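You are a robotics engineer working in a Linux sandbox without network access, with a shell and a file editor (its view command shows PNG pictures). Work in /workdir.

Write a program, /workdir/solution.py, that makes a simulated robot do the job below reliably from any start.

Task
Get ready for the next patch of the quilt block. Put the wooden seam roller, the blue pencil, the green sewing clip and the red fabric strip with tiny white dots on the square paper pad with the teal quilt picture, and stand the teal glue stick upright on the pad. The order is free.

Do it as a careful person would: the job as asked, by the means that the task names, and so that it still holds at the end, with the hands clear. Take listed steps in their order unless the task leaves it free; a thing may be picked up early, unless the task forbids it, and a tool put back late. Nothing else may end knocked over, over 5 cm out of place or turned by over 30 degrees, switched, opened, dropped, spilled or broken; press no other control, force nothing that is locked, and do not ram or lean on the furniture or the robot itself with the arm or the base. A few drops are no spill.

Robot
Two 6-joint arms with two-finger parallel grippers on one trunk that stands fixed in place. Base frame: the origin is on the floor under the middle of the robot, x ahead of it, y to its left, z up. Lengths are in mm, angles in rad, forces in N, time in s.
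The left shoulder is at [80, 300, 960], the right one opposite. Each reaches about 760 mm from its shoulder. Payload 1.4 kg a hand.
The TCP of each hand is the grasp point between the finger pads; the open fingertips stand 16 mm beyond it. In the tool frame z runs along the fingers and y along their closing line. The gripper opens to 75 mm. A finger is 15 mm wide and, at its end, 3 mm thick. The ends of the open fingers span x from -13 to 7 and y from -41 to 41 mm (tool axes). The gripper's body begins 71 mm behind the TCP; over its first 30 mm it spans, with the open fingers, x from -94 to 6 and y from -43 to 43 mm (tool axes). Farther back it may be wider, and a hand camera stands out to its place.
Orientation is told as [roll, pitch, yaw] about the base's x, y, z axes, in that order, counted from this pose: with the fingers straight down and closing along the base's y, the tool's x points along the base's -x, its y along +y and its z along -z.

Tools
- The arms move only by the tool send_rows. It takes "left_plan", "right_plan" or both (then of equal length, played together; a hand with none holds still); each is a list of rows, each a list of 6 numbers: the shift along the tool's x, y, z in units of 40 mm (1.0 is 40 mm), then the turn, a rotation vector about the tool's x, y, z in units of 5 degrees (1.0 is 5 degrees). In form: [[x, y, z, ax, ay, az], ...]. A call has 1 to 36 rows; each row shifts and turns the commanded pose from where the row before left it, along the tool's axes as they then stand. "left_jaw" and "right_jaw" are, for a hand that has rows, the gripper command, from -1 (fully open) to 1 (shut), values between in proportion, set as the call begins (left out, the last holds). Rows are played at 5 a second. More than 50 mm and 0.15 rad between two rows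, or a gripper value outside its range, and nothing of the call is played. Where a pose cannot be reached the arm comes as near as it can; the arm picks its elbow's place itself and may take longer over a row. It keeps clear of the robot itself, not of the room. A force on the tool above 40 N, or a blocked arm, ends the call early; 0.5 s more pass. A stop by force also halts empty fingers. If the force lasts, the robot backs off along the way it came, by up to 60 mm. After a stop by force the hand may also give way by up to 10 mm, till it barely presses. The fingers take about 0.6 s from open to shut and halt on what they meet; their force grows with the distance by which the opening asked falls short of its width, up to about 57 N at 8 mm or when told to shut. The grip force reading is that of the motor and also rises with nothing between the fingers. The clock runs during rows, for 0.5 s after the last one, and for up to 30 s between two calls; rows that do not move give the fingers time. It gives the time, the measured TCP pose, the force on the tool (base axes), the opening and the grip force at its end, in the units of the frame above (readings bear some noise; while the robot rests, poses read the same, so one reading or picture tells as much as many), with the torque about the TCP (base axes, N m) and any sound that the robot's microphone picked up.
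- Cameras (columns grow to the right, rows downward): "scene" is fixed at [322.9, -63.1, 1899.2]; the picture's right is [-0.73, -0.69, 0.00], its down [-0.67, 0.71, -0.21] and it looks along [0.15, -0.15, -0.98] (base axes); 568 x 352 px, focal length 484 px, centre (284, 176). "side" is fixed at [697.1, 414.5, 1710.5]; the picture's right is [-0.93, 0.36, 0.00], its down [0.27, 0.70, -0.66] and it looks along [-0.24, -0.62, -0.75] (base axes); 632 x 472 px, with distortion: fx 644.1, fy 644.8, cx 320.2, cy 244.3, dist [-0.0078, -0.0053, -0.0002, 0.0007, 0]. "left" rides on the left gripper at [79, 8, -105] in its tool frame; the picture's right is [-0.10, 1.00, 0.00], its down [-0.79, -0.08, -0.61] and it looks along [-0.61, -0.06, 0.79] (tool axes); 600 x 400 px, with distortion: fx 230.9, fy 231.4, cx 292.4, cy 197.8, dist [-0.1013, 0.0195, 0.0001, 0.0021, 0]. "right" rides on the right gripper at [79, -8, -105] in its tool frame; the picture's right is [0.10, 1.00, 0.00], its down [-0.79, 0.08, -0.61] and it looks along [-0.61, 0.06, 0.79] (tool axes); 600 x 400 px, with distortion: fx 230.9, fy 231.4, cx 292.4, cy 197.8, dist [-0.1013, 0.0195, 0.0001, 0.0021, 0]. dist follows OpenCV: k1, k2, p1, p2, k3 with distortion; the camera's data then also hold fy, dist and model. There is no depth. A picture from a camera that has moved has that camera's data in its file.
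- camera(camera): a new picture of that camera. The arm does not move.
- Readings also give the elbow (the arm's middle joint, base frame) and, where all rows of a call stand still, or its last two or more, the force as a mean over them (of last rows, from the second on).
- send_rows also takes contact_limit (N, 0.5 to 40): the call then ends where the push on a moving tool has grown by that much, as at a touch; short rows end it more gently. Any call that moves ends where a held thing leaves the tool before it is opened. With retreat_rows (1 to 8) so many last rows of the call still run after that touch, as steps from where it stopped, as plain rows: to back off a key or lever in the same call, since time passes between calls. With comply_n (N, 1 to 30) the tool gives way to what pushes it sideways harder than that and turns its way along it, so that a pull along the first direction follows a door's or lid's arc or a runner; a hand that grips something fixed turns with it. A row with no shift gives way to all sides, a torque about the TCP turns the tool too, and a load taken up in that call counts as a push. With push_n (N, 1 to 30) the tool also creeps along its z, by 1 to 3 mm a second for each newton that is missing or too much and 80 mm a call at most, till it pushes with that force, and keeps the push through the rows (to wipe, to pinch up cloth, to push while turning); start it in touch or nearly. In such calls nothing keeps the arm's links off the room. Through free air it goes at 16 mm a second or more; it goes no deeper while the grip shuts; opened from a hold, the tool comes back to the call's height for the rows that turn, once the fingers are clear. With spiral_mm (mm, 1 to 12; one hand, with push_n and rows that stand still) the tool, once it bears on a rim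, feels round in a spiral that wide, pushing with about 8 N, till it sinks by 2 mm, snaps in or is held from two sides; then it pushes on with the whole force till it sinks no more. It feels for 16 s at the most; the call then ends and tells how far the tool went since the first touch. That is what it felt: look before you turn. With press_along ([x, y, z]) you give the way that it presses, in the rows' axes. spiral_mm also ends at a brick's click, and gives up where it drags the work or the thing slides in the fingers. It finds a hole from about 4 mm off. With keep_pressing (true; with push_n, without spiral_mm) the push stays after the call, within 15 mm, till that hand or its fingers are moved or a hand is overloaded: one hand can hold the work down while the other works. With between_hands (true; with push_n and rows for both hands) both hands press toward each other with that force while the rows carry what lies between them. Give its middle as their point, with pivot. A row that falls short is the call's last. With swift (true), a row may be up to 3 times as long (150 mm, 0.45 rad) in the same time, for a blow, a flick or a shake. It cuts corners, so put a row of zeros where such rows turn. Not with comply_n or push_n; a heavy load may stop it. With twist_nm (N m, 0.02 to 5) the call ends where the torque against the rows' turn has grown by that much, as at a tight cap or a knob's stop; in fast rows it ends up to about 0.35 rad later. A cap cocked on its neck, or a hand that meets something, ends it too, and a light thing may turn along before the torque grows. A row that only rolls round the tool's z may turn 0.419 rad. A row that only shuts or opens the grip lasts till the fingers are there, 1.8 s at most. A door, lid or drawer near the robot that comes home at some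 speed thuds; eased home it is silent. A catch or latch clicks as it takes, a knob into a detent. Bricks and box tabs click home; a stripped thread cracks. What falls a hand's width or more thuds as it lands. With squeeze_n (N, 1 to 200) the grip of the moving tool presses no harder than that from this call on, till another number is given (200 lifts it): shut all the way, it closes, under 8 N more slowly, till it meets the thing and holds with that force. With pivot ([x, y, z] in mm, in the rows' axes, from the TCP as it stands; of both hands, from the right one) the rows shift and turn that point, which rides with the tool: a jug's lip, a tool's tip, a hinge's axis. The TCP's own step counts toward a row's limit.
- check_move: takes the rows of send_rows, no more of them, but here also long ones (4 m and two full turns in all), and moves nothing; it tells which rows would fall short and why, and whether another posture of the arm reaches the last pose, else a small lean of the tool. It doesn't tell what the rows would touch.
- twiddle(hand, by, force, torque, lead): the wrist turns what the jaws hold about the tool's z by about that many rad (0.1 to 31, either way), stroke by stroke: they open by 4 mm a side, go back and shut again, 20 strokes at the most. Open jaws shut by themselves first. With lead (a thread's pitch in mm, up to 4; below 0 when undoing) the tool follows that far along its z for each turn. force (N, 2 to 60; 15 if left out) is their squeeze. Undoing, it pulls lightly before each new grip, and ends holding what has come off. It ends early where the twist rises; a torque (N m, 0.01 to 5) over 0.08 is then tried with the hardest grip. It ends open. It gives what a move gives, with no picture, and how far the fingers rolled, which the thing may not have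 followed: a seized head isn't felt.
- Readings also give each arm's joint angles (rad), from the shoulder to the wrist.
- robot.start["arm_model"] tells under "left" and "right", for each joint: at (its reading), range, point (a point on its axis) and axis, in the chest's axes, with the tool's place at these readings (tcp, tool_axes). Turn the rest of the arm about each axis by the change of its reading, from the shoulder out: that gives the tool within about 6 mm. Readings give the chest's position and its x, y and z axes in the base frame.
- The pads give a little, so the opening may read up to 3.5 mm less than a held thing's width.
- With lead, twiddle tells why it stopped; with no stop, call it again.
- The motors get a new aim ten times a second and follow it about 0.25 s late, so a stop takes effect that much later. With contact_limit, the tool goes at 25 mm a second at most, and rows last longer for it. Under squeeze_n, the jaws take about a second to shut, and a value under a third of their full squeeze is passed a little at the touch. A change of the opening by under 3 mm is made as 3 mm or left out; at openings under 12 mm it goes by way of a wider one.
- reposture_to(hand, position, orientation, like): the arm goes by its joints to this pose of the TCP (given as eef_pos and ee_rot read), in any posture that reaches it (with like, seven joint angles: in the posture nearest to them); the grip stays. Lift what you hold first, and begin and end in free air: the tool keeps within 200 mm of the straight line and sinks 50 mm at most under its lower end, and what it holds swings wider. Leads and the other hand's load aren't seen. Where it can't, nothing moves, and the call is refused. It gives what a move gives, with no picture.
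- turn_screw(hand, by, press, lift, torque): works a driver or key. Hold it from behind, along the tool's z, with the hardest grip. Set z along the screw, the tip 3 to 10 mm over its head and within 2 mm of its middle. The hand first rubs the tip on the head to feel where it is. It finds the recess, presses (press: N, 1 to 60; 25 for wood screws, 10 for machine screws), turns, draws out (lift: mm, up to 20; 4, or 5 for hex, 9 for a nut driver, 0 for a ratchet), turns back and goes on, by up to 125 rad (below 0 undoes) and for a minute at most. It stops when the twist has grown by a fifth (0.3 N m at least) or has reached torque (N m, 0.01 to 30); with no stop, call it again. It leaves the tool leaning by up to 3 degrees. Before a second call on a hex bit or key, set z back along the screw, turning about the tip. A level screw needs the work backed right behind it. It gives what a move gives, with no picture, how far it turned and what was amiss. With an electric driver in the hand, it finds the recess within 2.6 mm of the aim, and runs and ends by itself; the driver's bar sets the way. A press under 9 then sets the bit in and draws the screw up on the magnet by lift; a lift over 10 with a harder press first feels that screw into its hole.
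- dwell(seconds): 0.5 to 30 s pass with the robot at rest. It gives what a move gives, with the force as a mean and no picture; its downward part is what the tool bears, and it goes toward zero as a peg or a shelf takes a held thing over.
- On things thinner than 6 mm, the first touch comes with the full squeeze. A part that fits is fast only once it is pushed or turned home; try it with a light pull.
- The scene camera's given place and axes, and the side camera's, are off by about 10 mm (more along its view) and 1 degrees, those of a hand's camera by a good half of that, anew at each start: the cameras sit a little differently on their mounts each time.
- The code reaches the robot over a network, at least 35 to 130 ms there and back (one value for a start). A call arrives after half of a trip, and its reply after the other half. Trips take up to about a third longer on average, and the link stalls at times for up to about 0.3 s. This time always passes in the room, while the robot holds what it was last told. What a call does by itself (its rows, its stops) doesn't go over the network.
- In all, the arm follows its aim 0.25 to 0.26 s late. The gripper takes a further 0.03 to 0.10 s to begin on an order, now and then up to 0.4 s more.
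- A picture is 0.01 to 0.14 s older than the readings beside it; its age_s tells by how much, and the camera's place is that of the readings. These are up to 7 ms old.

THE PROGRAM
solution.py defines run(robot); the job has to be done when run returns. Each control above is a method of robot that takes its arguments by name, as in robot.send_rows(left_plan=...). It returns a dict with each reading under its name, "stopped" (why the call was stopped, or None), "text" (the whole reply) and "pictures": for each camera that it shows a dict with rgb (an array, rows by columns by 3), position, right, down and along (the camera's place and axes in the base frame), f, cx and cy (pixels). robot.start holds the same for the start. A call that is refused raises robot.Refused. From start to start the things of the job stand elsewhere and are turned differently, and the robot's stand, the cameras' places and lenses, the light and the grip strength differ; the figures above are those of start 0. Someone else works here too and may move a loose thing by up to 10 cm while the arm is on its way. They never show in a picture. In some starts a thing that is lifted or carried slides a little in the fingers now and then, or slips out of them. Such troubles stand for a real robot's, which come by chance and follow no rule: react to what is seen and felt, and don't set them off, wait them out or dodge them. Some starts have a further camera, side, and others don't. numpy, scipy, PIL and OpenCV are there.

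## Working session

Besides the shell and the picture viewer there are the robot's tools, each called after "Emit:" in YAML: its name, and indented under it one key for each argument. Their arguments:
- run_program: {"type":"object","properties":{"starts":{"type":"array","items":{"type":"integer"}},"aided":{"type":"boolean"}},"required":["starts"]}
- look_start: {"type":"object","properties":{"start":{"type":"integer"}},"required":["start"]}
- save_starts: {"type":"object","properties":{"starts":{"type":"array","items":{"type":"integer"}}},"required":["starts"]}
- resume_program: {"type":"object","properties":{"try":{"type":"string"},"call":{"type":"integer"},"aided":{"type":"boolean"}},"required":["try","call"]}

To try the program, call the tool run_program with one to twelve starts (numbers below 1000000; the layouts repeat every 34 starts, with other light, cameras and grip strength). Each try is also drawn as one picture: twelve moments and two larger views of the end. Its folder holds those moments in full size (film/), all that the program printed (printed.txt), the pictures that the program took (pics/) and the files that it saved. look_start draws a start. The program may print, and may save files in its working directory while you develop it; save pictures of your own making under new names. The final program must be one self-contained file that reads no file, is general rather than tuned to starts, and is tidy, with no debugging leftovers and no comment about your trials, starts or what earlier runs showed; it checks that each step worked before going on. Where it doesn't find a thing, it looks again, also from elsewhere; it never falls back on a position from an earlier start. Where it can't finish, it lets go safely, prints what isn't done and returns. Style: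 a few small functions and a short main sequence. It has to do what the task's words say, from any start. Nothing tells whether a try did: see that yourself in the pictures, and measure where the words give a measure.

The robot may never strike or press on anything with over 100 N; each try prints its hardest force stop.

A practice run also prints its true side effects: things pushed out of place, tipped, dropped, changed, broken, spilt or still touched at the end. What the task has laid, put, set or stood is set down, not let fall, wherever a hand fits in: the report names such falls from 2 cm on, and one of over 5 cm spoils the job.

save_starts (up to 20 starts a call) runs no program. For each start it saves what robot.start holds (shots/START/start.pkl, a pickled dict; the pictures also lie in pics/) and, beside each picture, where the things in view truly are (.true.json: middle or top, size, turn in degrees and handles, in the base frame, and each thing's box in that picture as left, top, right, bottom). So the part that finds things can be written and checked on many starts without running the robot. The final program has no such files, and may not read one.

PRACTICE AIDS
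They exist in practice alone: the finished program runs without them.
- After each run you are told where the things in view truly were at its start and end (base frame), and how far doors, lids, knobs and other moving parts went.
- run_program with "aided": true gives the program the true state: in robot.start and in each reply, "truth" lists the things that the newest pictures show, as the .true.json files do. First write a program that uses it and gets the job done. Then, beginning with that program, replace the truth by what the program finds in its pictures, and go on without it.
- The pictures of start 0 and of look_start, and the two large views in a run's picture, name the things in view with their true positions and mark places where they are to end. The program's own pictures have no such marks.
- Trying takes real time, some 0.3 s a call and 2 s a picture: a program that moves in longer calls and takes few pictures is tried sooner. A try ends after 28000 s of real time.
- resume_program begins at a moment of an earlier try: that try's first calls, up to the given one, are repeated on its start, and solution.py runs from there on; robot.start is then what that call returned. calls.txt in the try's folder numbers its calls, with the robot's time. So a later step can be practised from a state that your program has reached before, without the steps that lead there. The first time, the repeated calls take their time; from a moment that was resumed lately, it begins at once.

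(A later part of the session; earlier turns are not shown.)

View /workdir/dev/chk_b.png

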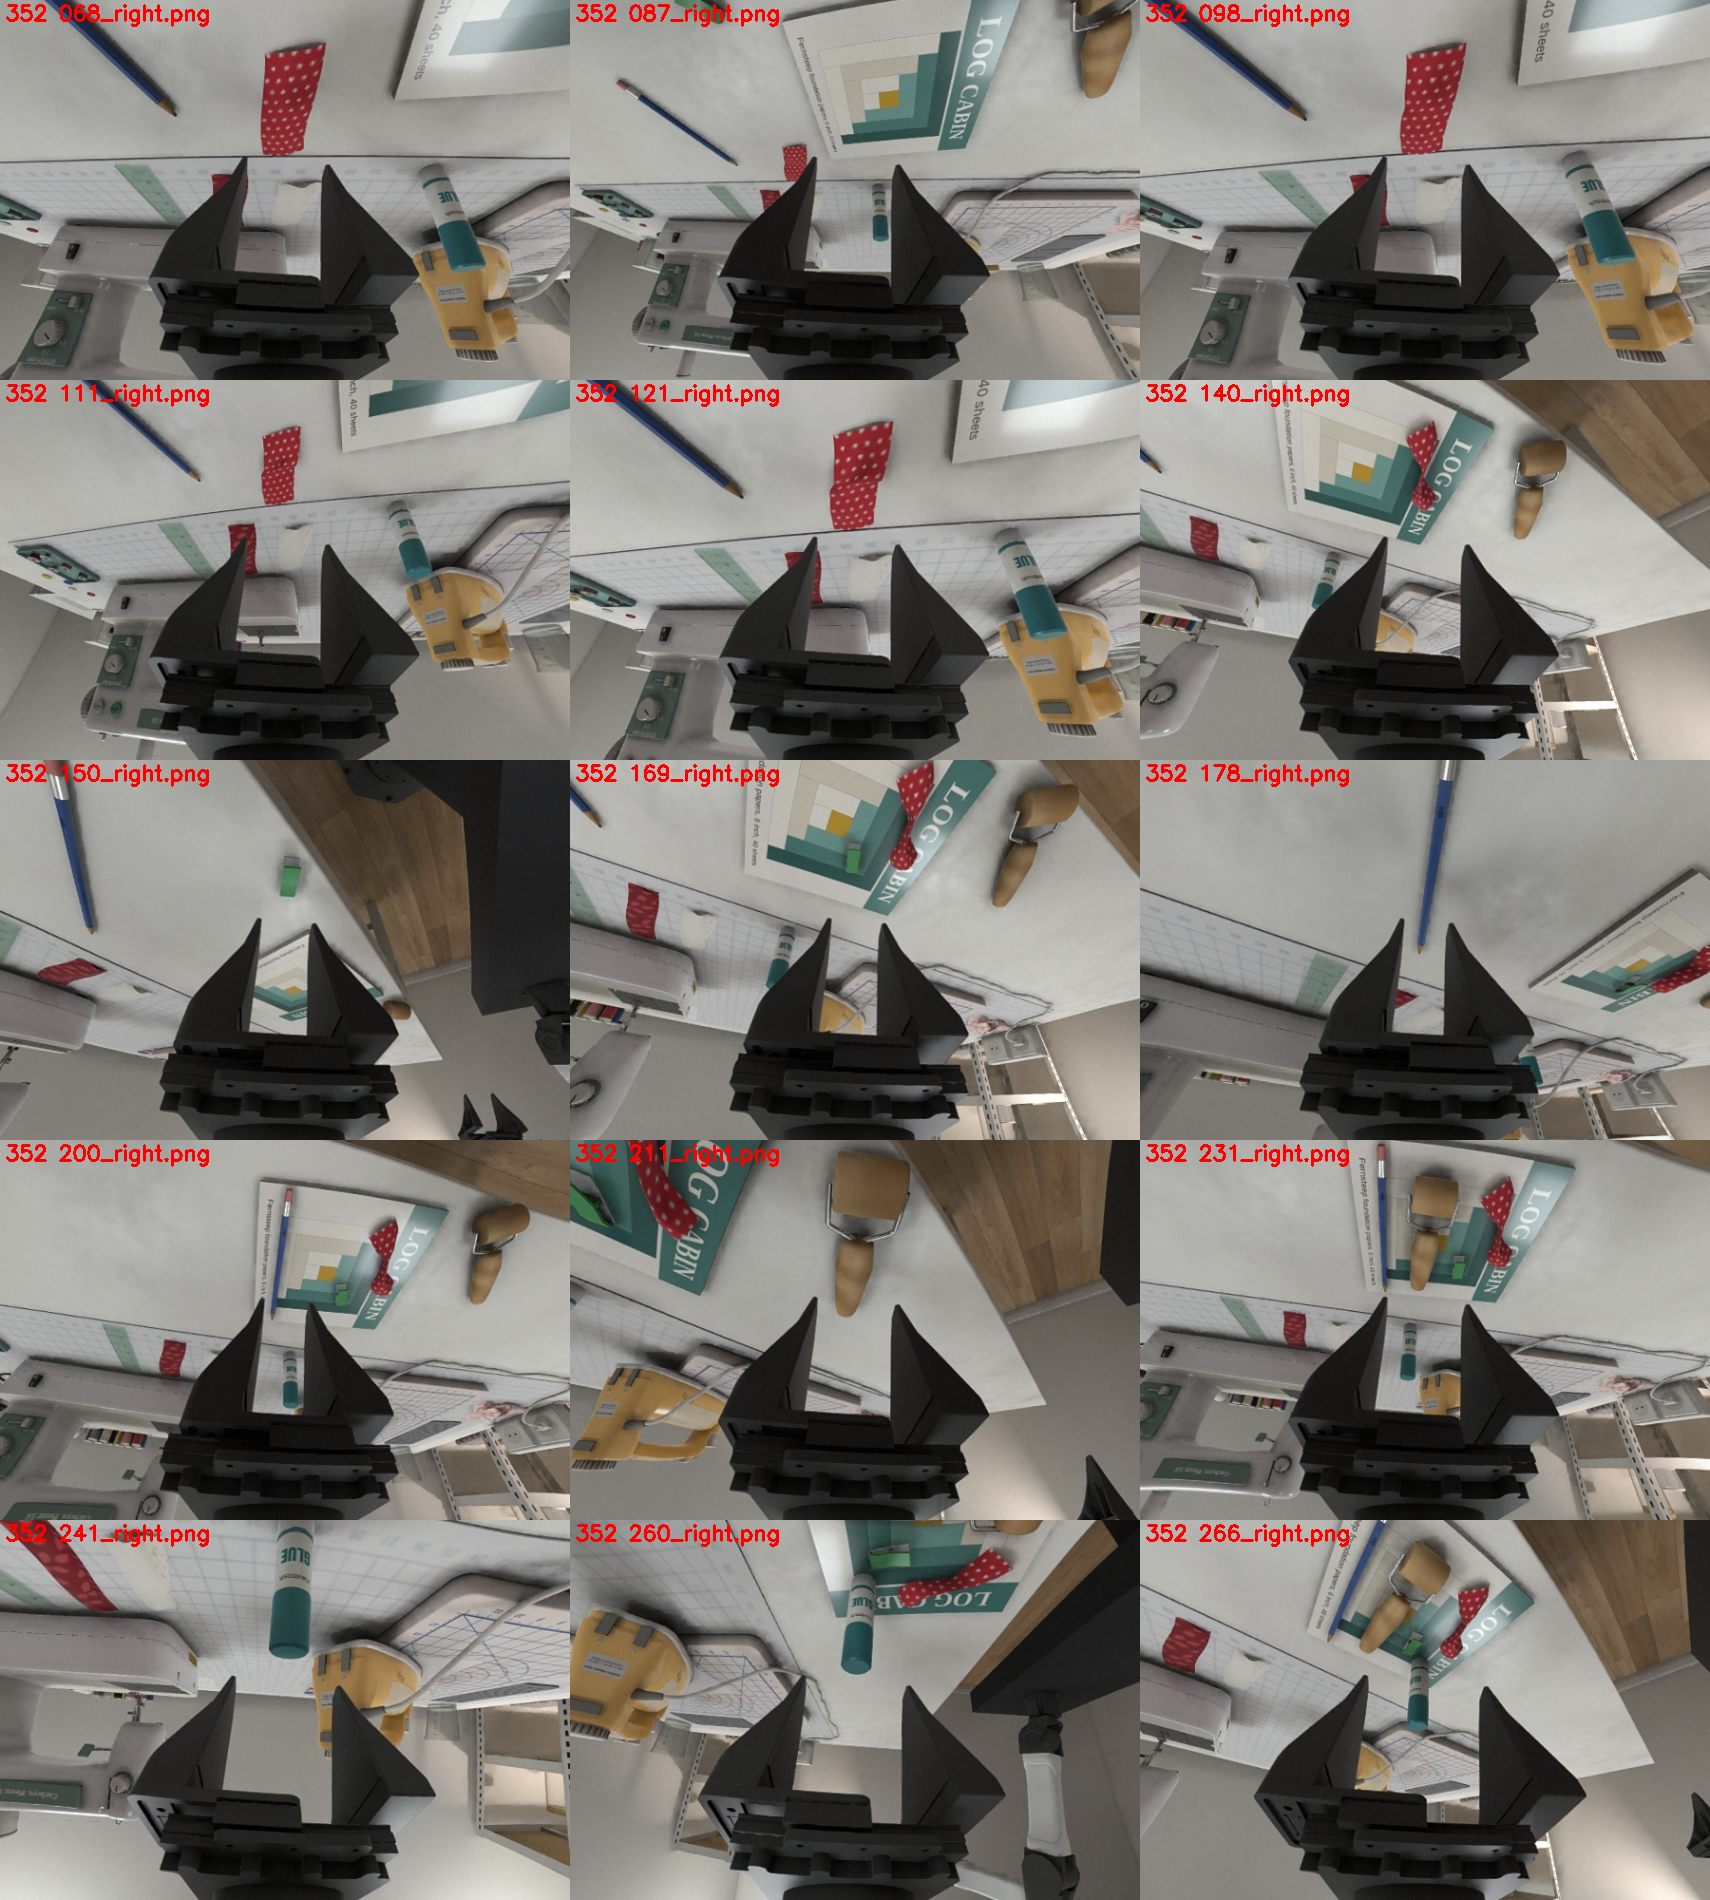

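Emit:
run_program:
  starts: [342,343,344,346,347,349,350,351,353,354,355,357]

```text
start 342: the program ran to its end; ended at 406 s after 190 calls; force stops 0; side effects: none; picture: runs/035_start342/film.png
truly, at the start (base frame, mm): dotted fabric strip middle [589.0, 124.0, 902.0], its own corners [[540.0, 148.0, 900.0], [546.0, 112.0, 900.0], [638.0, 102.0, 900.0], [632.0, 139.0, 900.0]], 100% lying open; foundation paper pad middle [503.0, 273.0, 903.0], turned -80.0 degrees; seam roller middle [477.0, 435.0, 911.0], turned 169.0 degrees; pencil middle [488.0, 59.0, 904.0], turned -159.0 degrees; sewing clip middle [499.0, 135.0, 904.0], turned 84.0 degrees; glue stick middle [660.0, 270.0, 942.0], turned -90.0 degrees; seam roller wheel middle [417.0, 446.0, 915.0], turned to 9.5 degrees (shut 0.0, open 360.0); green clip jaw middle [499.0, 136.0, 908.0], turned to -0.0 degrees (shut 0.0, open 36.0); glue stick cap middle [660.0, 270.0, 982.0], turned -90.0 degrees; wound bobbin middle [678.0, -373.0, 912.0], turned -90.0 degrees; wound bobbin middle [718.0, -337.0, 912.0], turned -90.0 degrees; bobbin tray middle [720.0, -355.0, 908.0], turned -90.0 degrees; spare bobbin middle [718.0, -373.0, 912.0], turned -90.0 degrees
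truly, at the end (base frame, mm): dotted fabric strip middle [538.0, 249.0, 910.0], its own corners [[495.0, 217.0, 907.0], [529.0, 206.0, 907.0], [582.0, 274.0, 907.0], [549.0, 292.0, 907.0]], 100% lying open; foundation paper pad middle [503.0, 274.0, 903.0], turned -80.0 degrees; seam roller middle [495.0, 324.0, 918.0], turned -154.0 degrees; pencil middle [504.0, 277.0, 911.0], turned -139.0 degrees; sewing clip middle [468.0, 211.0, 911.0], turned 38.0 degrees; glue stick middle [575.0, 224.0, 947.0], turned -65.0 degrees; seam roller wheel middle [439.0, 297.0, 922.0], turned to 9.5 degrees (shut 0.0, open 360.0)
truly, parts that move: seam roller wheel turns from 0 (shut) to 360 (open) degrees: 9.5 at the start, 9.1 to 9.5 on the way, 9.5 at the end; green clip jaw turns from 0 (shut) to 36 (open) degrees: -0 at the start, -0 to -0 on the way, -0 at the end; iron heat dial turns from 0 (shut) to 210 (open) degrees: 0 at the start, 0 to 0 on the way, 0 at the end; sewing machine power switch turns from -14 (shut) to 14 (open) degrees: 14 at the start, 14 to 14 on the way, 14 at the end; stitch length dial turns from -60 (shut) to 60 (open) degrees: -60 at the start, -60 to -60 on the way, -60 at the end; speed slider slides from 0 (shut) to 40 (open) mm: 0 at the start, 0 to 0 on the way, 0 at the end; reverse button slides from 0 (shut) to 4 (open) mm: -0 at the start, -0 to -0 on the way, -0 at the end; iron steam button slides from 0 (shut) to 4 (open) mm: -0 at the start, -0 to -0 on the way, -0 at the end
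All five things are on the pad.

start 343: the program ran to its end; ended at 402 s after 187 calls; force stops 0; side effects: none; picture: runs/035_start343/film.png
truly, at the start (base frame, mm): dotted fabric strip middle [539.0, -26.0, 902.0], its own corners [[490.0, -2.0, 900.0], [496.0, -38.0, 900.0], [588.0, -48.0, 900.0], [582.0, -11.0, 900.0]], 100% lying open; foundation paper pad middle [404.0, 202.0, 903.0], turned -136.0 degrees; seam roller middle [458.0, 429.0, 911.0], turned -178.0 degrees; pencil middle [416.0, -177.0, 904.0], turned 158.0 degrees; sewing clip middle [374.0, -86.0, 904.0], turned -48.0 degrees; glue stick middle [610.0, 120.0, 942.0], turned -90.0 degrees; seam roller wheel middle [396.0, 427.0, 915.0], turned to 9.5 degrees (shut 0.0, open 360.0); glue stick cap middle [610.0, 120.0, 982.0], turned -90.0 degrees; green clip jaw middle [375.0, -87.0, 908.0], turned to -0.0 degrees (shut 0.0, open 36.0); wound bobbin middle [668.0, -487.0, 912.0], turned -90.0 degrees; spare bobbin middle [668.0, -523.0, 912.0], turned -90.0 degrees
truly, at the end (base frame, mm): dotted fabric strip middle [370.0, 135.0, 911.0], its own corners [[352.0, 183.0, 907.0], [332.0, 155.0, 907.0], [389.0, 95.0, 907.0], [410.0, 116.0, 907.0]], 100% lying open; foundation paper pad middle [404.0, 203.0, 903.0], turned -136.0 degrees; seam roller middle [441.0, 237.0, 918.0], turned 134.0 degrees; pencil middle [399.0, 185.0, 911.0], turned 158.0 degrees; sewing clip middle [429.0, 149.0, 911.0], turned -16.0 degrees; glue stick middle [363.0, 243.0, 947.0], turned -6.0 degrees; seam roller wheel middle [398.0, 281.0, 922.0], turned to 9.1 degrees (shut 0.0, open 360.0); glue stick cap middle [363.0, 243.0, 987.0], turned -6.0 degrees; iron cord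 middle [619.0, 615.0, 921.0]; wound bobbin middle [628.0, -523.0, 912.0], turned -90.0 degrees; spare bobbin middle [628.0, -487.0, 912.0], turned -90.0 degrees; spare bobbin middle [668.0, -523.0, 912.0], turned -90.0 degrees
truly, parts that move: seam roller wheel turns from 0 (shut) to 360 (open) degrees: 9.5 at the start, 9.1 to 9.5 on the way, 9.1 at the end; green clip jaw turns from 0 (shut) to 36 (open) degrees: -0 at the start, -0 to 0.1 on the way, -0 at the end; iron heat dial turns from 0 (shut) to 210 (open) degrees: 0 at the start, 0 to 0 on the way, 0 at the end; iron steam button slides from 0 (shut) to 4 (open) mm: -0 at the start, -0 to -0 on the way, -0 at the end; iron spray button slides from 0 (shut) to 4 (open) mm: -0 at the start, -0 to -0 on the way, -0 at the end; thread tension dial turns from -90 (shut) to 90 (open) degrees: -0 at the start, -0 to -0 on the way, -0 at the end; presser foot lever turns from 0 (shut) to 50 (open) degrees: 49.4 at the start, 49.4 to 49.4 on the way, 49.4 at the end; bobbin cover slides from 0 (shut) to 45 (open) mm: 0 at the start, 0 to 0 on the way, 0 at the end
All five things are on the pad.

start 344: the program ran to its end; ended at 459 s after 200 calls; force stops 0; side effects: none; picture: runs/035_start344/film.png
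truly, at the start (base frame, mm): dotted fabric strip middle [539.0, -26.0, 902.0], its own corners [[490.0, -2.0, 900.0], [496.0, -38.0, 900.0], [588.0, -48.0, 900.0], [582.0, -11.0, 900.0]], 100% lying open; foundation paper pad middle [385.0, 128.0, 903.0], turned 16.0 degrees; seam roller middle [431.0, 380.0, 911.0], turned -147.0 degrees; pencil middle [371.0, -188.0, 904.0], turned -180.0 degrees; sewing clip middle [360.0, -61.0, 904.0], turned 18.0 degrees; glue stick middle [610.0, 120.0, 942.0], turned -90.0 degrees; seam roller wheel middle [380.0, 346.0, 915.0], turned to 9.5 degrees (shut 0.0, open 360.0); glue stick cap middle [610.0, 120.0, 982.0], turned -90.0 degrees; green clip jaw middle [361.0, -61.0, 908.0], turned to -0.0 degrees (shut 0.0, open 36.0); spare bobbin middle [628.0, -487.0, 912.0], turned -90.0 degrees; wound bobbin middle [668.0, -487.0, 912.0], turned -90.0 degrees; spare bobbin middle [668.0, -523.0, 912.0], turned -90.0 degrees; bobbin tray middle [670.0, -505.0, 908.0], turned -90.0 degrees
truly, at the end (base frame, mm): dotted fabric strip middle [327.0, 145.0, 910.0], its own corners [[323.0, 195.0, 907.0], [296.0, 174.0, 907.0], [328.0, 98.0, 908.0], [359.0, 118.0, 908.0]], 92% lying open; foundation paper pad middle [388.0, 130.0, 903.0], turned 16.0 degrees; seam roller middle [436.0, 142.0, 918.0], turned 108.0 degrees; pencil middle [391.0, 138.0, 911.0], turned -64.0 degrees; sewing clip middle [348.0, 67.0, 911.0], turned 105.0 degrees; glue stick middle [383.0, 76.0, 947.0], turned -109.0 degrees; iron cord middle [619.0, 615.0, 921.0]; wound bobbin middle [628.0, -523.0, 912.0], turned -90.0 degrees; spare bobbin middle [628.0, -487.0, 912.0], turned -90.0 degrees; seam roller wheel middle [417.0, 201.0, 922.0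], turned to -192.9 degrees (shut 0.0, open 360.0); spare bobbin middle [668.0, -523.0, 912.0], turned -90.0 degrees; wound bobbin middle [668.0, -487.0, 912.0], turned -90.0 degrees; bobbin tray middle [670.0, -505.0, 908.0], turned -90.0 degrees
truly, parts that move: seam roller wheel turns from 0 (shut) to 360 (open) degrees: 9.5 at the start, -193.7 to 9.5 on the way, -192.9 at the end; green clip jaw turns from 0 (shut) to 36 (open) degrees: -0 at the start, -0 to -0 on the way, -0 at the end; iron heat dial turns from 0 (shut) to 210 (open) degrees: 0 at the start, 0 to 0 on the way, 0 at the end; thread tension dial turns from -90 (shut) to 90 (open) degrees: -0 at the start, -0 to -0 on the way, -0 at the end; presser foot lever turns from 0 (shut) to 50 (open) degrees: 49.4 at the start, 49.4 to 49.4 on the way, 49.4 at the end; bobbin cover slides from 0 (shut) to 45 (open) mm: 0 at the start, 0 to 0 on the way, 0 at the end; presser foot slides from 0 (shut) to 9 (open) mm: 8.9 at the start, 8.9 to 8.9 on the way, 8.9 at the end; sewing machine power switch turns from -14 (shut) to 14 (open) degrees: 14 at the start, 14 to 14 on the way, 14 at the end
All five things are on the pad.

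start 346: the program ran to its end; ended at 425 s after 202 calls; force stops 0; side effects: none; picture: runs/035_start346/film.png
truly, at the start (base frame, mm): dotted fabric strip middle [539.0, -26.0, 902.0], its own corners [[490.0, -2.0, 900.0], [496.0, -38.0, 900.0], [588.0, -48.0, 900.0], [582.0, -11.0, 900.0]], 100% lying open; foundation paper pad middle [404.0, 190.0, 903.0], turned 49.0 degrees; seam roller middle [491.0, 430.0, 911.0], turned 175.0 degrees; pencil middle [371.0, -118.0, 904.0], turned 28.0 degrees; sewing clip middle [421.0, -38.0, 904.0], turned 67.0 degrees; glue stick middle [610.0, 120.0, 942.0], turned -90.0 degrees; seam roller wheel middle [429.0, 436.0, 915.0], turned to 9.5 degrees (shut 0.0, open 360.0); glue stick cap middle [610.0, 120.0, 982.0], turned -90.0 degrees; green clip jaw middle [421.0, -37.0, 908.0], turned to -0.0 degrees (shut 0.0, open 36.0); spare bobbin middle [628.0, -487.0, 912.0], turned -90.0 degrees; wound bobbin middle [628.0, -523.0, 912.0], turned -90.0 degrees; wound bobbin middle [668.0, -487.0, 912.0], turned -90.0 degrees
truly, at the end (base frame, mm): dotted fabric strip middle [457.0, 173.0, 910.0], its own corners [[412.0, 152.0, 907.0], [438.0, 135.0, 907.0], [502.0, 198.0, 907.0], [467.0, 213.0, 907.0]], 90% lying open; foundation paper pad middle [405.0, 192.0, 903.0], turned 49.0 degrees; seam roller middle [380.0, 227.0, 918.0], turned -131.0 degrees; pencil middle [399.0, 188.0, 911.0], turned 49.0 degrees; sewing clip middle [393.0, 140.0, 911.0], turned 50.0 degrees; glue stick middle [412.0, 110.0, 947.0], turned -30.0 degrees; iron cord middle [619.0, 615.0, 921.0]; wound bobbin middle [628.0, -523.0, 912.0], turned -90.0 degrees; seam roller wheel middle [339.0, 180.0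, 922.0], turned to 9.2 degrees (shut 0.0, open 360.0); spare bobbin middle [628.0, -487.0, 912.0], turned -90.0 degrees
truly, parts that move: seam roller wheel turns from 0 (shut) to 360 (open) degrees: 9.5 at the start, 9.1 to 9.5 on the way, 9.2 at the end; green clip jaw turns from 0 (shut) to 36 (open) degrees: -0 at the start, -0 to -0 on the way, -0 at the end; iron heat dial turns from 0 (shut) to 210 (open) degrees: 0 at the start, 0 to 0 on the way, 0 at the end; iron steam button slides from 0 (shut) to 4 (open) mm: -0 at the start, -0 to -0 on the way, -0 at the end; iron spray button slides from 0 (shut) to 4 (open) mm: -0 at the start, -0 to -0 on the way, -0 at the end; iron filler lid turns from 0 (shut) to 88 (open) degrees: -0 at the start, -0 to -0 on the way, -0 at the end; bobbin cover slides from 0 (shut) to 45 (open) mm: 0 at the start, 0 to 0 on the way, 0 at the end; presser foot lever turns from 0 (shut) to 50 (open) degrees: 49.4 at the start, 49.4 to 49.4 on the way, 49.4 at the end
All five things are on the pad.

start 347: the program ran to its end; ended at 508 s after 215 calls; force stops 0; side effects: none; picture: runs/035_start347/film.png
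truly, at the start (base frame, mm): dotted fabric strip middle [539.0, -26.0, 902.0], its own corners [[490.0, -2.0, 900.0], [496.0, -38.0, 900.0], [588.0, -48.0, 900.0], [582.0, -11.0, 900.0]], 100% lying open; foundation paper pad middle [460.0, 117.0, 903.0], turned -13.0 degrees; seam roller middle [476.0, 324.0, 911.0], turned -130.0 degrees; pencil middle [509.0, -227.0, 904.0], turned -144.0 degrees; sewing clip middle [340.0, -87.0, 904.0], turned 159.0 degrees; glue stick middle [610.0, 120.0, 942.0], turned -90.0 degrees; seam roller wheel middle [436.0, 277.0, 915.0], turned to 9.5 degrees (shut 0.0, open 360.0); glue stick cap middle [610.0, 120.0, 982.0], turned -90.0 degrees; green clip jaw middle [339.0, -87.0, 908.0], turned to -0.0 degrees (shut 0.0, open 36.0); spare bobbin middle [628.0, -487.0, 912.0], turned -90.0 degrees; wound bobbin middle [628.0, -523.0, 912.0], turned -90.0 degrees; wound bobbin middle [668.0, -487.0, 912.0], turned -90.0 degrees
truly, at the end (base frame, mm): dotted fabric strip middle [432.0, 90.0, 914.0], its own corners [[410.0, 43.0, 909.0], [434.0, 49.0, 907.0], [453.0, 136.0, 909.0], [428.0, 130.0, 907.0]], 62% lying open; foundation paper pad middle [456.0, 118.0, 903.0], turned -13.0 degrees; seam roller middle [511.0, 110.0, 918.0], turned 77.0 degrees; pencil middle [395.0, 135.0, 911.0], turned -107.0 degrees; sewing clip middle [445.0, 181.0, 911.0], turned 106.0 degrees; glue stick middle [480.0, 150.0, 947.0], turned -78.0 degrees; iron cord middle [619.0, 615.0, 921.0]; wound bobbin middle [628.0, -523.0, 912.0], turned -90.0 degrees; spare bobbin middle [628.0, -487.0, 912.0], turned -90.0 degrees
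truly, parts that move: seam roller wheel turns from 0 (shut) to 360 (open) degrees: 9.5 at the start, 7.6 to 10 on the way, 10 at the end; green clip jaw turns from 0 (shut) to 36 (open) degrees: -0 at the start, -0 to -0 on the way, -0 at the end; iron heat dial turns from 0 (shut) to 210 (open) degrees: 0 at the start, 0 to 0 on the way, 0 at the end; sewing machine power switch turns from -14 (shut) to 14 (open) degrees: 14 at the start, 14 to 14 on the way, 14 at the end; speed slider slides from 0 (shut) to 40 (open) mm: 0 at the start, 0 to 0 on the way, 0 at the end; stitch length dial turns from -60 (shut) to 60 (open) degrees: -60 at the start, -60 to -60 on the way, -60 at the end; thread tension dial turns from -90 (shut) to 90 (open) degrees: -0 at the start, -0 to -0 on the way, -0 at the end; thread take-up lever turns from 0 (shut) to 48 (open) degrees: 0.2 at the start, 0.2 to 0.2 on the way, 0.2 at the end
All five things are on the pad.

start 349: the program ran to its end; ended at 438 s after 193 calls; force stops 0; side effects: none; picture: runs/035_start349/film.png
truly, at the start (base frame, mm): dotted fabric strip middle [539.0, -26.0, 902.0], its own corners [[490.0, -2.0, 900.0], [496.0, -38.0, 900.0], [588.0, -48.0, 900.0], [582.0, -11.0, 900.0]], 100% lying open; foundation paper pad middle [430.0, 134.0, 903.0], turned 3.0 degrees; seam roller middle [448.0, 350.0, 911.0], turned -99.0 degrees; pencil middle [381.0, -56.0, 904.0], turned 169.0 degrees; sewing clip middle [413.0, -151.0, 904.0], turned -168.0 degrees; glue stick middle [610.0, 120.0, 942.0], turned -90.0 degrees; seam roller wheel middle [437.0, 288.0, 915.0], turned to 9.5 degrees (shut 0.0, open 360.0); glue stick cap middle [610.0, 120.0, 982.0], turned -90.0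 degrees; green clip jaw middle [412.0, -151.0, 908.0], turned to -0.0 degrees (shut 0.0, open 36.0); spare bobbin middle [628.0, -487.0, 912.0], turned -90.0 degrees; wound bobbin middle [628.0, -523.0, 912.0], turned -90.0 degrees; wound bobbin middle [668.0, -487.0, 912.0], turned -90.0 degrees; spare bobbin middle [668.0, -523.0, 912.0], turned -90.0 degrees
truly, at the end (base frame, mm): dotted fabric strip middle [447.0, 103.0, 910.0], its own corners [[428.0, 151.0, 907.0], [408.0, 122.0, 907.0], [473.0, 58.0, 907.0], [486.0, 93.0, 907.0]], 93% lying open; foundation paper pad middle [443.0, 135.0, 903.0], turned 3.0 degrees; seam roller middle [500.0, 142.0, 918.0], turned 108.0 degrees; pencil middle [375.0, 131.0, 911.0], turned 93.0 degrees; sewing clip middle [401.0, 173.0, 911.0], turned -147.0 degrees; glue stick middle [412.0, 77.0, 947.0], turned -147.0 degrees; wound bobbin middle [628.0, -523.0, 912.0], turned -90.0 degrees; iron cord middle [619.0, 615.0, 921.0]; spare bobbin middle [628.0, -487.0, 912.0], turned -90.0 degrees; spare bobbin middle [668.0, -523.0, 912.0], turned -90.0 degrees
truly, parts that move: seam roller wheel turns from 0 (shut) to 360 (open) degrees: 9.5 at the start, 9.1 to 9.5 on the way, 9.5 at the end; green clip jaw turns from 0 (shut) to 36 (open) degrees: -0 at the start, -0 to -0 on the way, -0 at the end; iron heat dial turns from 0 (shut) to 210 (open) degrees: 0 at the start, 0 to 0 on the way, 0 at the end; iron steam button slides from 0 (shut) to 4 (open) mm: -0 at the start, -0 to -0 on the way, -0 at the end; iron spray button slides from 0 (shut) to 4 (open) mm: -0 at the start, -0 to -0 on the way, -0 at the end; thread tension dial turns from -90 (shut) to 90 (open) degrees: -0 at the start, -0 to -0 on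 the way, -0 at the end; presser foot lever turns from 0 (shut) to 50 (open) degrees: 49.4 at the start, 49.4 to 49.4 on the way, 49.4 at the end; bobbin cover slides from 0 (shut) to 45 (open) mm: 0 at the start, 0 to 0 on the way, 0 at the end
All five things are on the pad.

start 350: the program ran to its end; ended at 429 s after 195 calls; force stops 0; side effects: none; picture: runs/035_start350/film.png
truly, at the start (base frame, mm): dotted fabric strip middle [589.0, 24.0, 902.0], its own corners [[540.0, 48.0, 900.0], [546.0, 12.0, 900.0], [638.0, 2.0, 900.0], [632.0, 39.0, 900.0]], 100% lying open; foundation paper pad middle [455.0, 188.0, 903.0], turned 81.0 degrees; seam roller middle [543.0, 427.0, 911.0], turned 25.0 degrees; pencil middle [427.0, -14.0, 904.0], turned -33.0 degrees; sewing clip middle [477.0, -106.0, 904.0], turned -96.0 degrees; glue stick middle [660.0, 170.0, 942.0], turned -90.0 degrees; green clip jaw middle [477.0, -107.0, 908.0], turned to -0.0 degrees (shut 0.0, open 36.0); seam roller wheel middle [599.0, 453.0, 915.0], turned to 9.5 degrees (shut 0.0, open 360.0); glue stick cap middle [660.0, 170.0, 982.0], turned -90.0 degrees; spare bobbin middle [678.0, -437.0, 912.0], turned -90.0 degrees; wound bobbin middle [678.0, -473.0, 912.0], turned -90.0 degrees; wound bobbin middle [718.0, -437.0, 912.0], turned -90.0 degrees; bobbin tray middle [720.0, -455.0, 908.0], turned -90.0 degrees; seam allowance ruler middle [723.0, -145.0, 904.0], turned -4.0 degrees; spare bobbin middle [718.0, -473.0, 912.0], turned -90.0 degrees
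truly, at the end (base frame, mm): dotted fabric strip middle [487.0, 202.0, 910.0], its own corners [[473.0, 250.0, 907.0], [449.0, 223.0, 907.0], [506.0, 155.0, 907.0], [525.0, 186.0, 907.0]], 99% lying open; foundation paper pad middle [455.0, 188.0, 903.0], turned 81.0 degrees; seam roller middle [398.0, 194.0, 918.0], turned -96.0 degrees; pencil middle [440.0, 185.0, 911.0], turned -83.0 degrees; sewing clip middle [485.0, 116.0, 911.0], turned -130.0 degrees; glue stick middle [523.0, 231.0, 947.0], turned -78.0 degrees
truly, parts that move: green clip jaw turns from 0 (shut) to 36 (open) degrees: -0 at the start, -0 to -0 on the way, -0 at the end; seam roller wheel turns from 0 (shut) to 360 (open) degrees: 9.5 at the start, 9.4 to 12.1 on the way, 12.1 at the end; iron heat dial turns from 0 (shut) to 210 (open) degrees: 0 at the start, 0 to 0 on the way, 0 at the end; sewing machine power switch turns from -14 (shut) to 14 (open) degrees: 14 at the start, 14 to 14 on the way, 14 at the end; speed slider slides from 0 (shut) to 40 (open) mm: 0 at the start, 0 to 0 on the way, 0 at the end; iron steam button slides from 0 (shut) to 4 (open) mm: -0 at the start, -0 to -0 on the way, -0 at the end; thread tension dial turns from -90 (shut) to 90 (open) degrees: -0 at the start, -0 to -0 on the way, -0 at the end; presser foot lever turns from 0 (shut) to 50 (open) degrees: 49.4 at the start, 49.4 to 49.4 on the way, 49.4 at the end
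All five things are on the pad.

start 351: the program ran to its end; ended at 502 s after 235 calls; force stops 0; side effects: none; picture: runs/035_start351/film.png
truly, at the start (base frame, mm): dotted fabric strip middle [539.0, -176.0, 902.0], its own corners [[490.0, -152.0, 900.0], [496.0, -188.0, 900.0], [588.0, -198.0, 900.0], [582.0, -161.0, 900.0]], 100% lying open; foundation paper pad middle [465.0, -7.0, 903.0], turned -94.0 degrees; seam roller middle [454.0, 197.0, 911.0], turned 116.0 degrees; pencil middle [488.0, -328.0, 904.0], turned -94.0 degrees; sewing clip middle [381.0, -289.0, 904.0], turned 172.0 degrees; glue stick middle [610.0, -30.0, 942.0], turned -90.0 degrees; seam roller wheel middle [427.0, 252.0, 915.0], turned to 9.5 degrees (shut 0.0, open 360.0); green clip jaw middle [380.0, -289.0, 908.0], turned to -0.0 degrees (shut 0.0, open 36.0); iron cord middle [619.0, 465.0, 921.0]; spare bobbin middle [628.0, -637.0, 912.0], turned -90.0 degrees
truly, at the end (base frame, mm): dotted fabric strip middle [493.0, -70.0, 914.0], its own corners [[443.0, -58.0, 907.0], [454.0, -83.0, 907.0], [542.0, -79.0, 909.0], [532.0, -60.0, 907.0]], 57% lying open; foundation paper pad middle [465.0, -7.0, 903.0], turned -94.0 degrees; seam roller middle [495.0, 49.0, 918.0], turned 176.0 degrees; pencil middle [408.0, 1.0, 911.0], turned -81.0 degrees; sewing clip middle [456.0, 3.0, 911.0], turned 160.0 degrees; glue stick middle [522.0, -12.0, 947.0], turned -104.0 degrees; spare bobbin middle [628.0, -637.0, 912.0], turned -90.0 degrees; iron cord middle [619.0, 465.0, 921.0]; wound bobbin middle [628.0, -673.0, 912.0], turned -90.0 degrees
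truly, parts that move: seam roller wheel turns from 0 (shut) to 360 (open) degrees: 9.5 at the start, 8.8 to 9.5 on the way, 8.8 at the end; green clip jaw turns from 0 (shut) to 36 (open) degrees: -0 at the start, -0 to -0 on the way, -0 at the end; iron heat dial turns from 0 (shut) to 210 (open) degrees: 0 at the start, 0 to 0 on the way, 0 at the end; thread tension dial turns from -90 (shut) to 90 (open) degrees: -0 at the start, -0 to -0 on the way, -0 at the end; presser foot lever turns from 0 (shut) to 50 (open) degrees: 49.4 at the start, 49.4 to 49.4 on the way, 49.4 at the end; bobbin cover slides from 0 (shut) to 45 (open) mm: 0 at the start, 0 to 0 on the way, 0 at the end; presser foot slides from 0 (shut) to 9 (open) mm: 8.9 at the start, 8.9 to 8.9 on the way, 8.9 at the end; sewing machine power switch turns from -14 (shut) to 14 (open) degrees: 14 at the start, 14 to 14 on the way, 14 at the end
All five things are on the pad.

start 353: the program ran to its end; ended at 440 s after 194 calls; force stops 0; side effects: none; picture: runs/035_start353/film.png
truly, at the start (base frame, mm): dotted fabric strip middle [539.0, -26.0, 902.0], its own corners [[490.0, -2.0, 900.0], [496.0, -38.0, 900.0], [588.0, -48.0, 900.0], [582.0, -11.0, 900.0]], 100% lying open; foundation paper pad middle [403.0, 135.0, 903.0], turned -5.0 degrees; seam roller middle [488.0, 381.0, 911.0], turned -60.0 degrees; pencil middle [363.0, -149.0, 904.0], turned -111.0 degrees; sewing clip middle [386.0, -36.0, 904.0], turned 149.0 degrees; glue stick middle [610.0, 120.0, 942.0], turned -90.0 degrees; seam roller wheel middle [519.0, 327.0, 915.0], turned to 9.5 degrees (shut 0.0, open 360.0); glue stick cap middle [610.0, 120.0, 982.0], turned -90.0 degrees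; green clip jaw middle [385.0, -35.0, 908.0], turned to -0.0 degrees (shut 0.0, open 36.0); spare bobbin middle [628.0, -487.0, 912.0], turned -90.0 degrees; wound bobbin middle [628.0, -523.0, 912.0], turned -90.0 degrees; wound bobbin middle [668.0, -487.0, 912.0], turned -90.0 degrees; spare bobbin middle [668.0, -523.0, 912.0], turned -90.0 degrees; bobbin tray middle [670.0, -505.0, 908.0], turned -90.0 degrees
truly, at the end (base frame, mm): dotted fabric strip middle [374.0, 157.0, 910.0], its own corners [[371.0, 105.0, 907.0], [400.0, 123.0, 907.0], [378.0, 208.0, 907.0], [345.0, 190.0, 907.0]], 97% lying open; foundation paper pad middle [400.0, 136.0, 903.0], turned -5.0 degrees; seam roller middle [450.0, 127.0, 918.0], turned -95.0 degrees; pencil middle [333.0, 143.0, 911.0], turned -95.0 degrees; sewing clip middle [373.0, 79.0, 911.0], turned 130.0 degrees; glue stick middle [415.0, 193.0, 947.0], turned -70.0 degrees; wound bobbin middle [628.0, -523.0, 912.0], turned -90.0 degrees; iron cord middle [619.0, 615.0, 921.0]; spare bobbin middle [628.0, -487.0, 912.0], turned -90.0 degrees; glue stick cap middle [415.0, 193.0, 987.0], turned -70.0 degrees; spare bobbin middle [668.0, -523.0, 912.0], turned -90.0 degrees; wound bobbin middle [668.0, -487.0, 912.0], turned -90.0 degrees; bobbin tray middle [670.0, -505.0, 908.0], turned -90.0 degrees
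truly, parts that move: seam roller wheel turns from 0 (shut) to 360 (open) degrees: 9.5 at the start, 9.4 to 14 on the way, 13.9 at the end; green clip jaw turns from 0 (shut) to 36 (open) degrees: -0 at the start, -0 to -0 on the way, -0 at the end; iron heat dial turns from 0 (shut) to 210 (open) degrees: 0 at the start, 0 to 0 on the way, 0 at the end; sewing machine power switch turns from -14 (shut) to 14 (open) degrees: 14 at the start, 14 to 14 on the way, 14 at the end; speed slider slides from 0 (shut) to 40 (open) mm: 0 at the start, 0 to 0 on the way, 0 at the end; stitch length dial turns from -60 (shut) to 60 (open) degrees: -60 at the start, -60 to -60 on the way, -60 at the end; thread tension dial turns from -90 (shut) to 90 (open) degrees: -0 at the start, -0 to -0 on the way, -0 at the end; bobbin cover slides from 0 (shut) to 45 (open) mm: 0 at the start, 0 to 0 on the way, 0 at the end
All five things are on the pad.

start 354: the program ran to its end; ended at 424 s after 194 calls; force stops 0; side effects: none; picture: runs/035_start354/film.png
truly, at the start (base frame, mm): dotted fabric strip middle [589.0, 124.0, 902.0], its own corners [[540.0, 148.0, 900.0], [546.0, 112.0, 900.0], [638.0, 102.0, 900.0], [632.0, 139.0, 900.0]], 100% lying open; foundation paper pad middle [515.0, 265.0, 903.0], turned 97.0 degrees; seam roller middle [540.0, 399.0, 911.0], turned 179.0 degrees; pencil middle [570.0, 1.0, 905.0], turned -4.0 degrees; sewing clip middle [410.0, 23.0, 904.0], turned -77.0 degrees; glue stick middle [660.0, 270.0, 942.0], turned -90.0 degrees; seam roller wheel middle [478.0, 399.0, 915.0], turned to 9.5 degrees (shut 0.0, open 360.0); green clip jaw middle [410.0, 22.0, 908.0], turned to -0.0 degrees (shut 0.0, open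 36.0); glue stick cap middle [660.0, 270.0, 982.0], turned -90.0 degrees; spare bobbin middle [678.0, -337.0, 912.0], turned -90.0 degrees; wound bobbin middle [678.0, -373.0, 912.0], turned -90.0 degrees; wound bobbin middle [718.0, -337.0, 912.0], turned -90.0 degrees; bobbin tray middle [720.0, -355.0, 908.0], turned -90.0 degrees; spare bobbin middle [718.0, -373.0, 912.0], turned -90.0 degrees
truly, at the end (base frame, mm): dotted fabric strip middle [565.0, 214.0, 910.0], its own corners [[517.0, 199.0, 909.0], [537.0, 181.0, 908.0], [616.0, 223.0, 907.0], [590.0, 251.0, 907.0]], 97% lying open; foundation paper pad middle [515.0, 265.0, 903.0], turned 97.0 degrees; seam roller middle [515.0, 315.0, 918.0], turned -173.0 degrees; pencil middle [506.0, 234.0, 911.0], turned 31.0 degrees; sewing clip middle [470.0, 239.0, 911.0], turned 37.0 degrees; glue stick middle [501.0, 273.0, 947.0], turned -22.0 degrees; seam roller wheel middle [454.0, 308.0, 922.0], turned to 8.9 degrees (shut 0.0, open 360.0); glue stick cap middle [501.0, 273.0, 987.0], turned -22.0 degrees; green clip jaw middle [471.0, 240.0, 915.0], turned to -0.0 degrees (shut 0.0, open 36.0)
truly, parts that move: seam roller wheel turns from 0 (shut) to 360 (open) degrees: 9.5 at the start, 8.8 to 9.5 on the way, 8.9 at the end; green clip jaw turns from 0 (shut) to 36 (open) degrees: -0 at the start, -0 to -0 on the way, -0 at the end; iron heat dial turns from 0 (shut) to 210 (open) degrees: 0 at the start, 0 to 0 on the way, 0 at the end; sewing machine power switch turns from -14 (shut) to 14 (open) degrees: 14 at the start, 14 to 14 on the way, 14 at the end; thread tension dial turns from -90 (shut) to 90 (open) degrees: -0 at the start, -0 to -0 on the way, -0 at the end; thread take-up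 lever turns from 0 (shut) to 48 (open) degrees: 0.2 at the start, 0.2 to 0.2 on the way, 0.2 at the end; bobbin cover slides from 0 (shut) to 45 (open) mm: 0 at the start, 0 to 0 on the way, 0 at the end; presser foot lever turns from 0 (shut) to 50 (open) degrees: 49.4 at the start, 49.4 to 49.4 on the way, 49.4 at the end
All five things are on the pad.

start 355: the program ran to its end; ended at 458 s after 210 calls; force stops 0; side effects: none; picture: runs/035_start355/film.png
truly, at the start (base frame, mm): dotted fabric strip middle [539.0, -226.0, 902.0], its own corners [[490.0, -202.0, 900.0], [496.0, -238.0, 900.0], [588.0, -248.0, 900.0], [582.0, -211.0, 900.0]], 100% lying open; foundation paper pad middle [450.0, -69.0, 903.0], turned -167.0 degrees; seam roller middle [506.0, 122.0, 911.0], turned 55.0 degrees; pencil middle [469.0, -433.0, 904.0], turned -82.0 degrees; sewing clip middle [344.0, -230.0, 904.0], turned -94.0 degrees; glue stick middle [610.0, -80.0, 942.0], turned -90.0 degrees; green clip jaw middle [344.0, -231.0, 908.0], turned to -0.0 degrees (shut 0.0, open 36.0); seam roller wheel middle [542.0, 173.0, 915.0], turned to 9.5 degrees (shut 0.0, open 360.0); iron cord middle [619.0, 415.0, 921.0]
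truly, at the end (base frame, mm): dotted fabric strip middle [431.0, -70.0, 909.0], its own corners [[378.0, -68.0, 907.0], [397.0, -99.0, 907.0], [483.0, -72.0, 907.0], [464.0, -40.0, 907.0]], 100% lying open; foundation paper pad middle [450.0, -69.0, 903.0], turned -167.0 degrees; seam roller middle [424.0, -15.0, 918.0], turned 13.0 degrees; pencil middle [458.0, -125.0, 911.0], turned -3.0 degrees; sewing clip middle [510.0, -92.0, 911.0], turned -152.0 degrees; glue stick middle [510.0, -53.0, 947.0], turned -42.0 degrees; spare bobbin middle [628.0, -687.0, 912.0], turned -90.0 degrees; wound bobbin middle [628.0, -723.0, 912.0], turned -90.0 degrees; iron cord middle [619.0, 415.0, 921.0]
truly, parts that move: green clip jaw turns from 0 (shut) to 36 (open) degrees: -0 at the start, -0 to -0 on the way, -0 at the end; seam roller wheel turns from 0 (shut) to 360 (open) degrees: 9.5 at the start, 9.4 to 25.7 on the way, 25.7 at the end; iron heat dial turns from 0 (shut) to 210 (open) degrees: 0 at the start, 0 to 0 on the way, 0 at the end; thread tension dial turns from -90 (shut) to 90 (open) degrees: -0 at the start, -0 to -0 on the way, -0 at the end; presser foot lever turns from 0 (shut) to 50 (open) degrees: 49.4 at the start, 49.4 to 49.4 on the way, 49.4 at the end; bobbin cover slides from 0 (shut) to 45 (open) mm: 0 at the start, 0 to 0 on the way, 0 at the end; presser foot slides from 0 (shut) to 9 (open) mm: 8.9 at the start, 8.9 to 8.9 on the way, 8.9 at the end; sewing machine power switch turns from -14 (shut) to 14 (open) degrees: 14 at the start, 14 to 14 on the way, 14 at the end
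All five things are on the pad.

start 357: the program ran to its end; ended at 416 s after 188 calls; force stops 0; side effects: none; picture: runs/035_start357/film.png
truly, at the start (base frame, mm): dotted fabric strip middle [589.0, -276.0, 902.0], its own corners [[540.0, -252.0, 900.0], [546.0, -288.0, 900.0], [638.0, -298.0, 900.0], [632.0, -261.0, 900.0]], 100% lying open; foundation paper pad middle [453.0, -125.0, 903.0], turned -82.0 degrees; seam roller middle [445.0, 42.0, 911.0], turned 151.0 degrees; pencil middle [480.0, -380.0, 904.0], turned -177.0 degrees; sewing clip middle [535.0, -332.0, 904.0], turned 177.0 degrees; glue stick middle [660.0, -130.0, 942.0], turned -90.0 degrees; green clip jaw middle [534.0, -332.0, 908.0], turned to -0.0 degrees (shut 0.0, open 36.0); seam roller wheel middle [391.0, 73.0, 915.0], turned to 9.5 degrees (shut 0.0, open 360.0); iron cord middle [669.0, 365.0, 921.0]; glue stick cap middle [660.0, -130.0, 982.0], turned -90.0 degrees; pale dotted fabric strip middle [733.0, -267.0, 903.0], its own corners [[680.0, -233.0, 903.0], [678.0, -270.0, 903.0], [787.0, -298.0, 903.0], [788.0, -261.0, 903.0]], 100% lying open; pale flowered fabric strip middle [735.0, -271.0, 904.0], its own corners [[678.0, -244.0, 904.0], [681.0, -281.0, 903.0], [792.0, -295.0, 903.0], [789.0, -258.0, 903.0]], 100% lying open; dark striped fabric strip middle [733.0, -351.0, 903.0], its own corners [[666.0, -317.0, 903.0], [665.0, -354.0, 903.0], [800.0, -382.0, 904.0], [801.0, -345.0, 904.0]], 100% lying open; plain fabric strip middle [736.0, -275.0, 905.0], its own corners [[678.0, -251.0, 907.0], [682.0, -286.0, 903.0], [794.0, -298.0, 903.0], [790.0, -261.0, 904.0]], 100% lying open; dark leafy fabric strip middle [734.0, -356.0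, 905.0], its own corners [[668.0, -321.0, 904.0], [666.0, -357.0, 903.0], [800.0, -388.0, 903.0], [802.0, -352.0, 905.0]], 100% lying open; seam allowance ruler middle [723.0, -445.0, 904.0], turned -4.0 degrees
truly, at the end (base frame, mm): dotted fabric strip middle [428.0, -99.0, 909.0], its own corners [[403.0, -146.0, 907.0], [437.0, -142.0, 908.0], [454.0, -54.0, 907.0], [418.0, -57.0, 907.0]], 97% lying open; foundation paper pad middle [453.0, -126.0, 903.0], turned -82.0 degrees; seam roller middle [451.0, -184.0, 918.0], turned -171.0 degrees; pencil middle [526.0, -115.0, 911.0], turned -84.0 degrees; sewing clip middle [474.0, -132.0, 911.0], turned 174.0 degrees; glue stick middle [477.0, -95.0, 947.0], turned -92.0 degrees; seam roller wheel middle [390.0, -194.0, 922.0], turned to 8.5 degrees (shut 0.0, open 360.0)
truly, parts that move: green clip jaw turns from 0 (shut) to 36 (open) degrees: -0 at the start, -0 to -0 on the way, -0 at the end; seam roller wheel turns from 0 (shut) to 360 (open) degrees: 9.5 at the start, 7.8 to 9.5 on the way, 8.5 at the end; iron heat dial turns from 0 (shut) to 210 (open) degrees: 0 at the start, 0 to 0 on the way, 0 at the end; thread tension dial turns from -90 (shut) to 90 (open) degrees: -0 at the start, -0 to -0 on the way, -0 at the end; thread take-up lever turns from 0 (shut) to 48 (open) degrees: 0.2 at the start, 0.2 to 0.2 on the way, 0.2 at the end; bobbin cover slides from 0 (shut) to 45 (open) mm: 0 at the start, 0 to 0 on the way, 0 at the end; presser foot slides from 0 (shut) to 9 (open) mm: 8.9 at the start, 8.9 to 8.9 on the way, 8.9 at the end; presser foot lever turns from 0 (shut) to 50 (open) degrees: 49.4 at the start, 49.4 to 49.4 on the way, 49.4 at the end
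All five things are on the pad.
```

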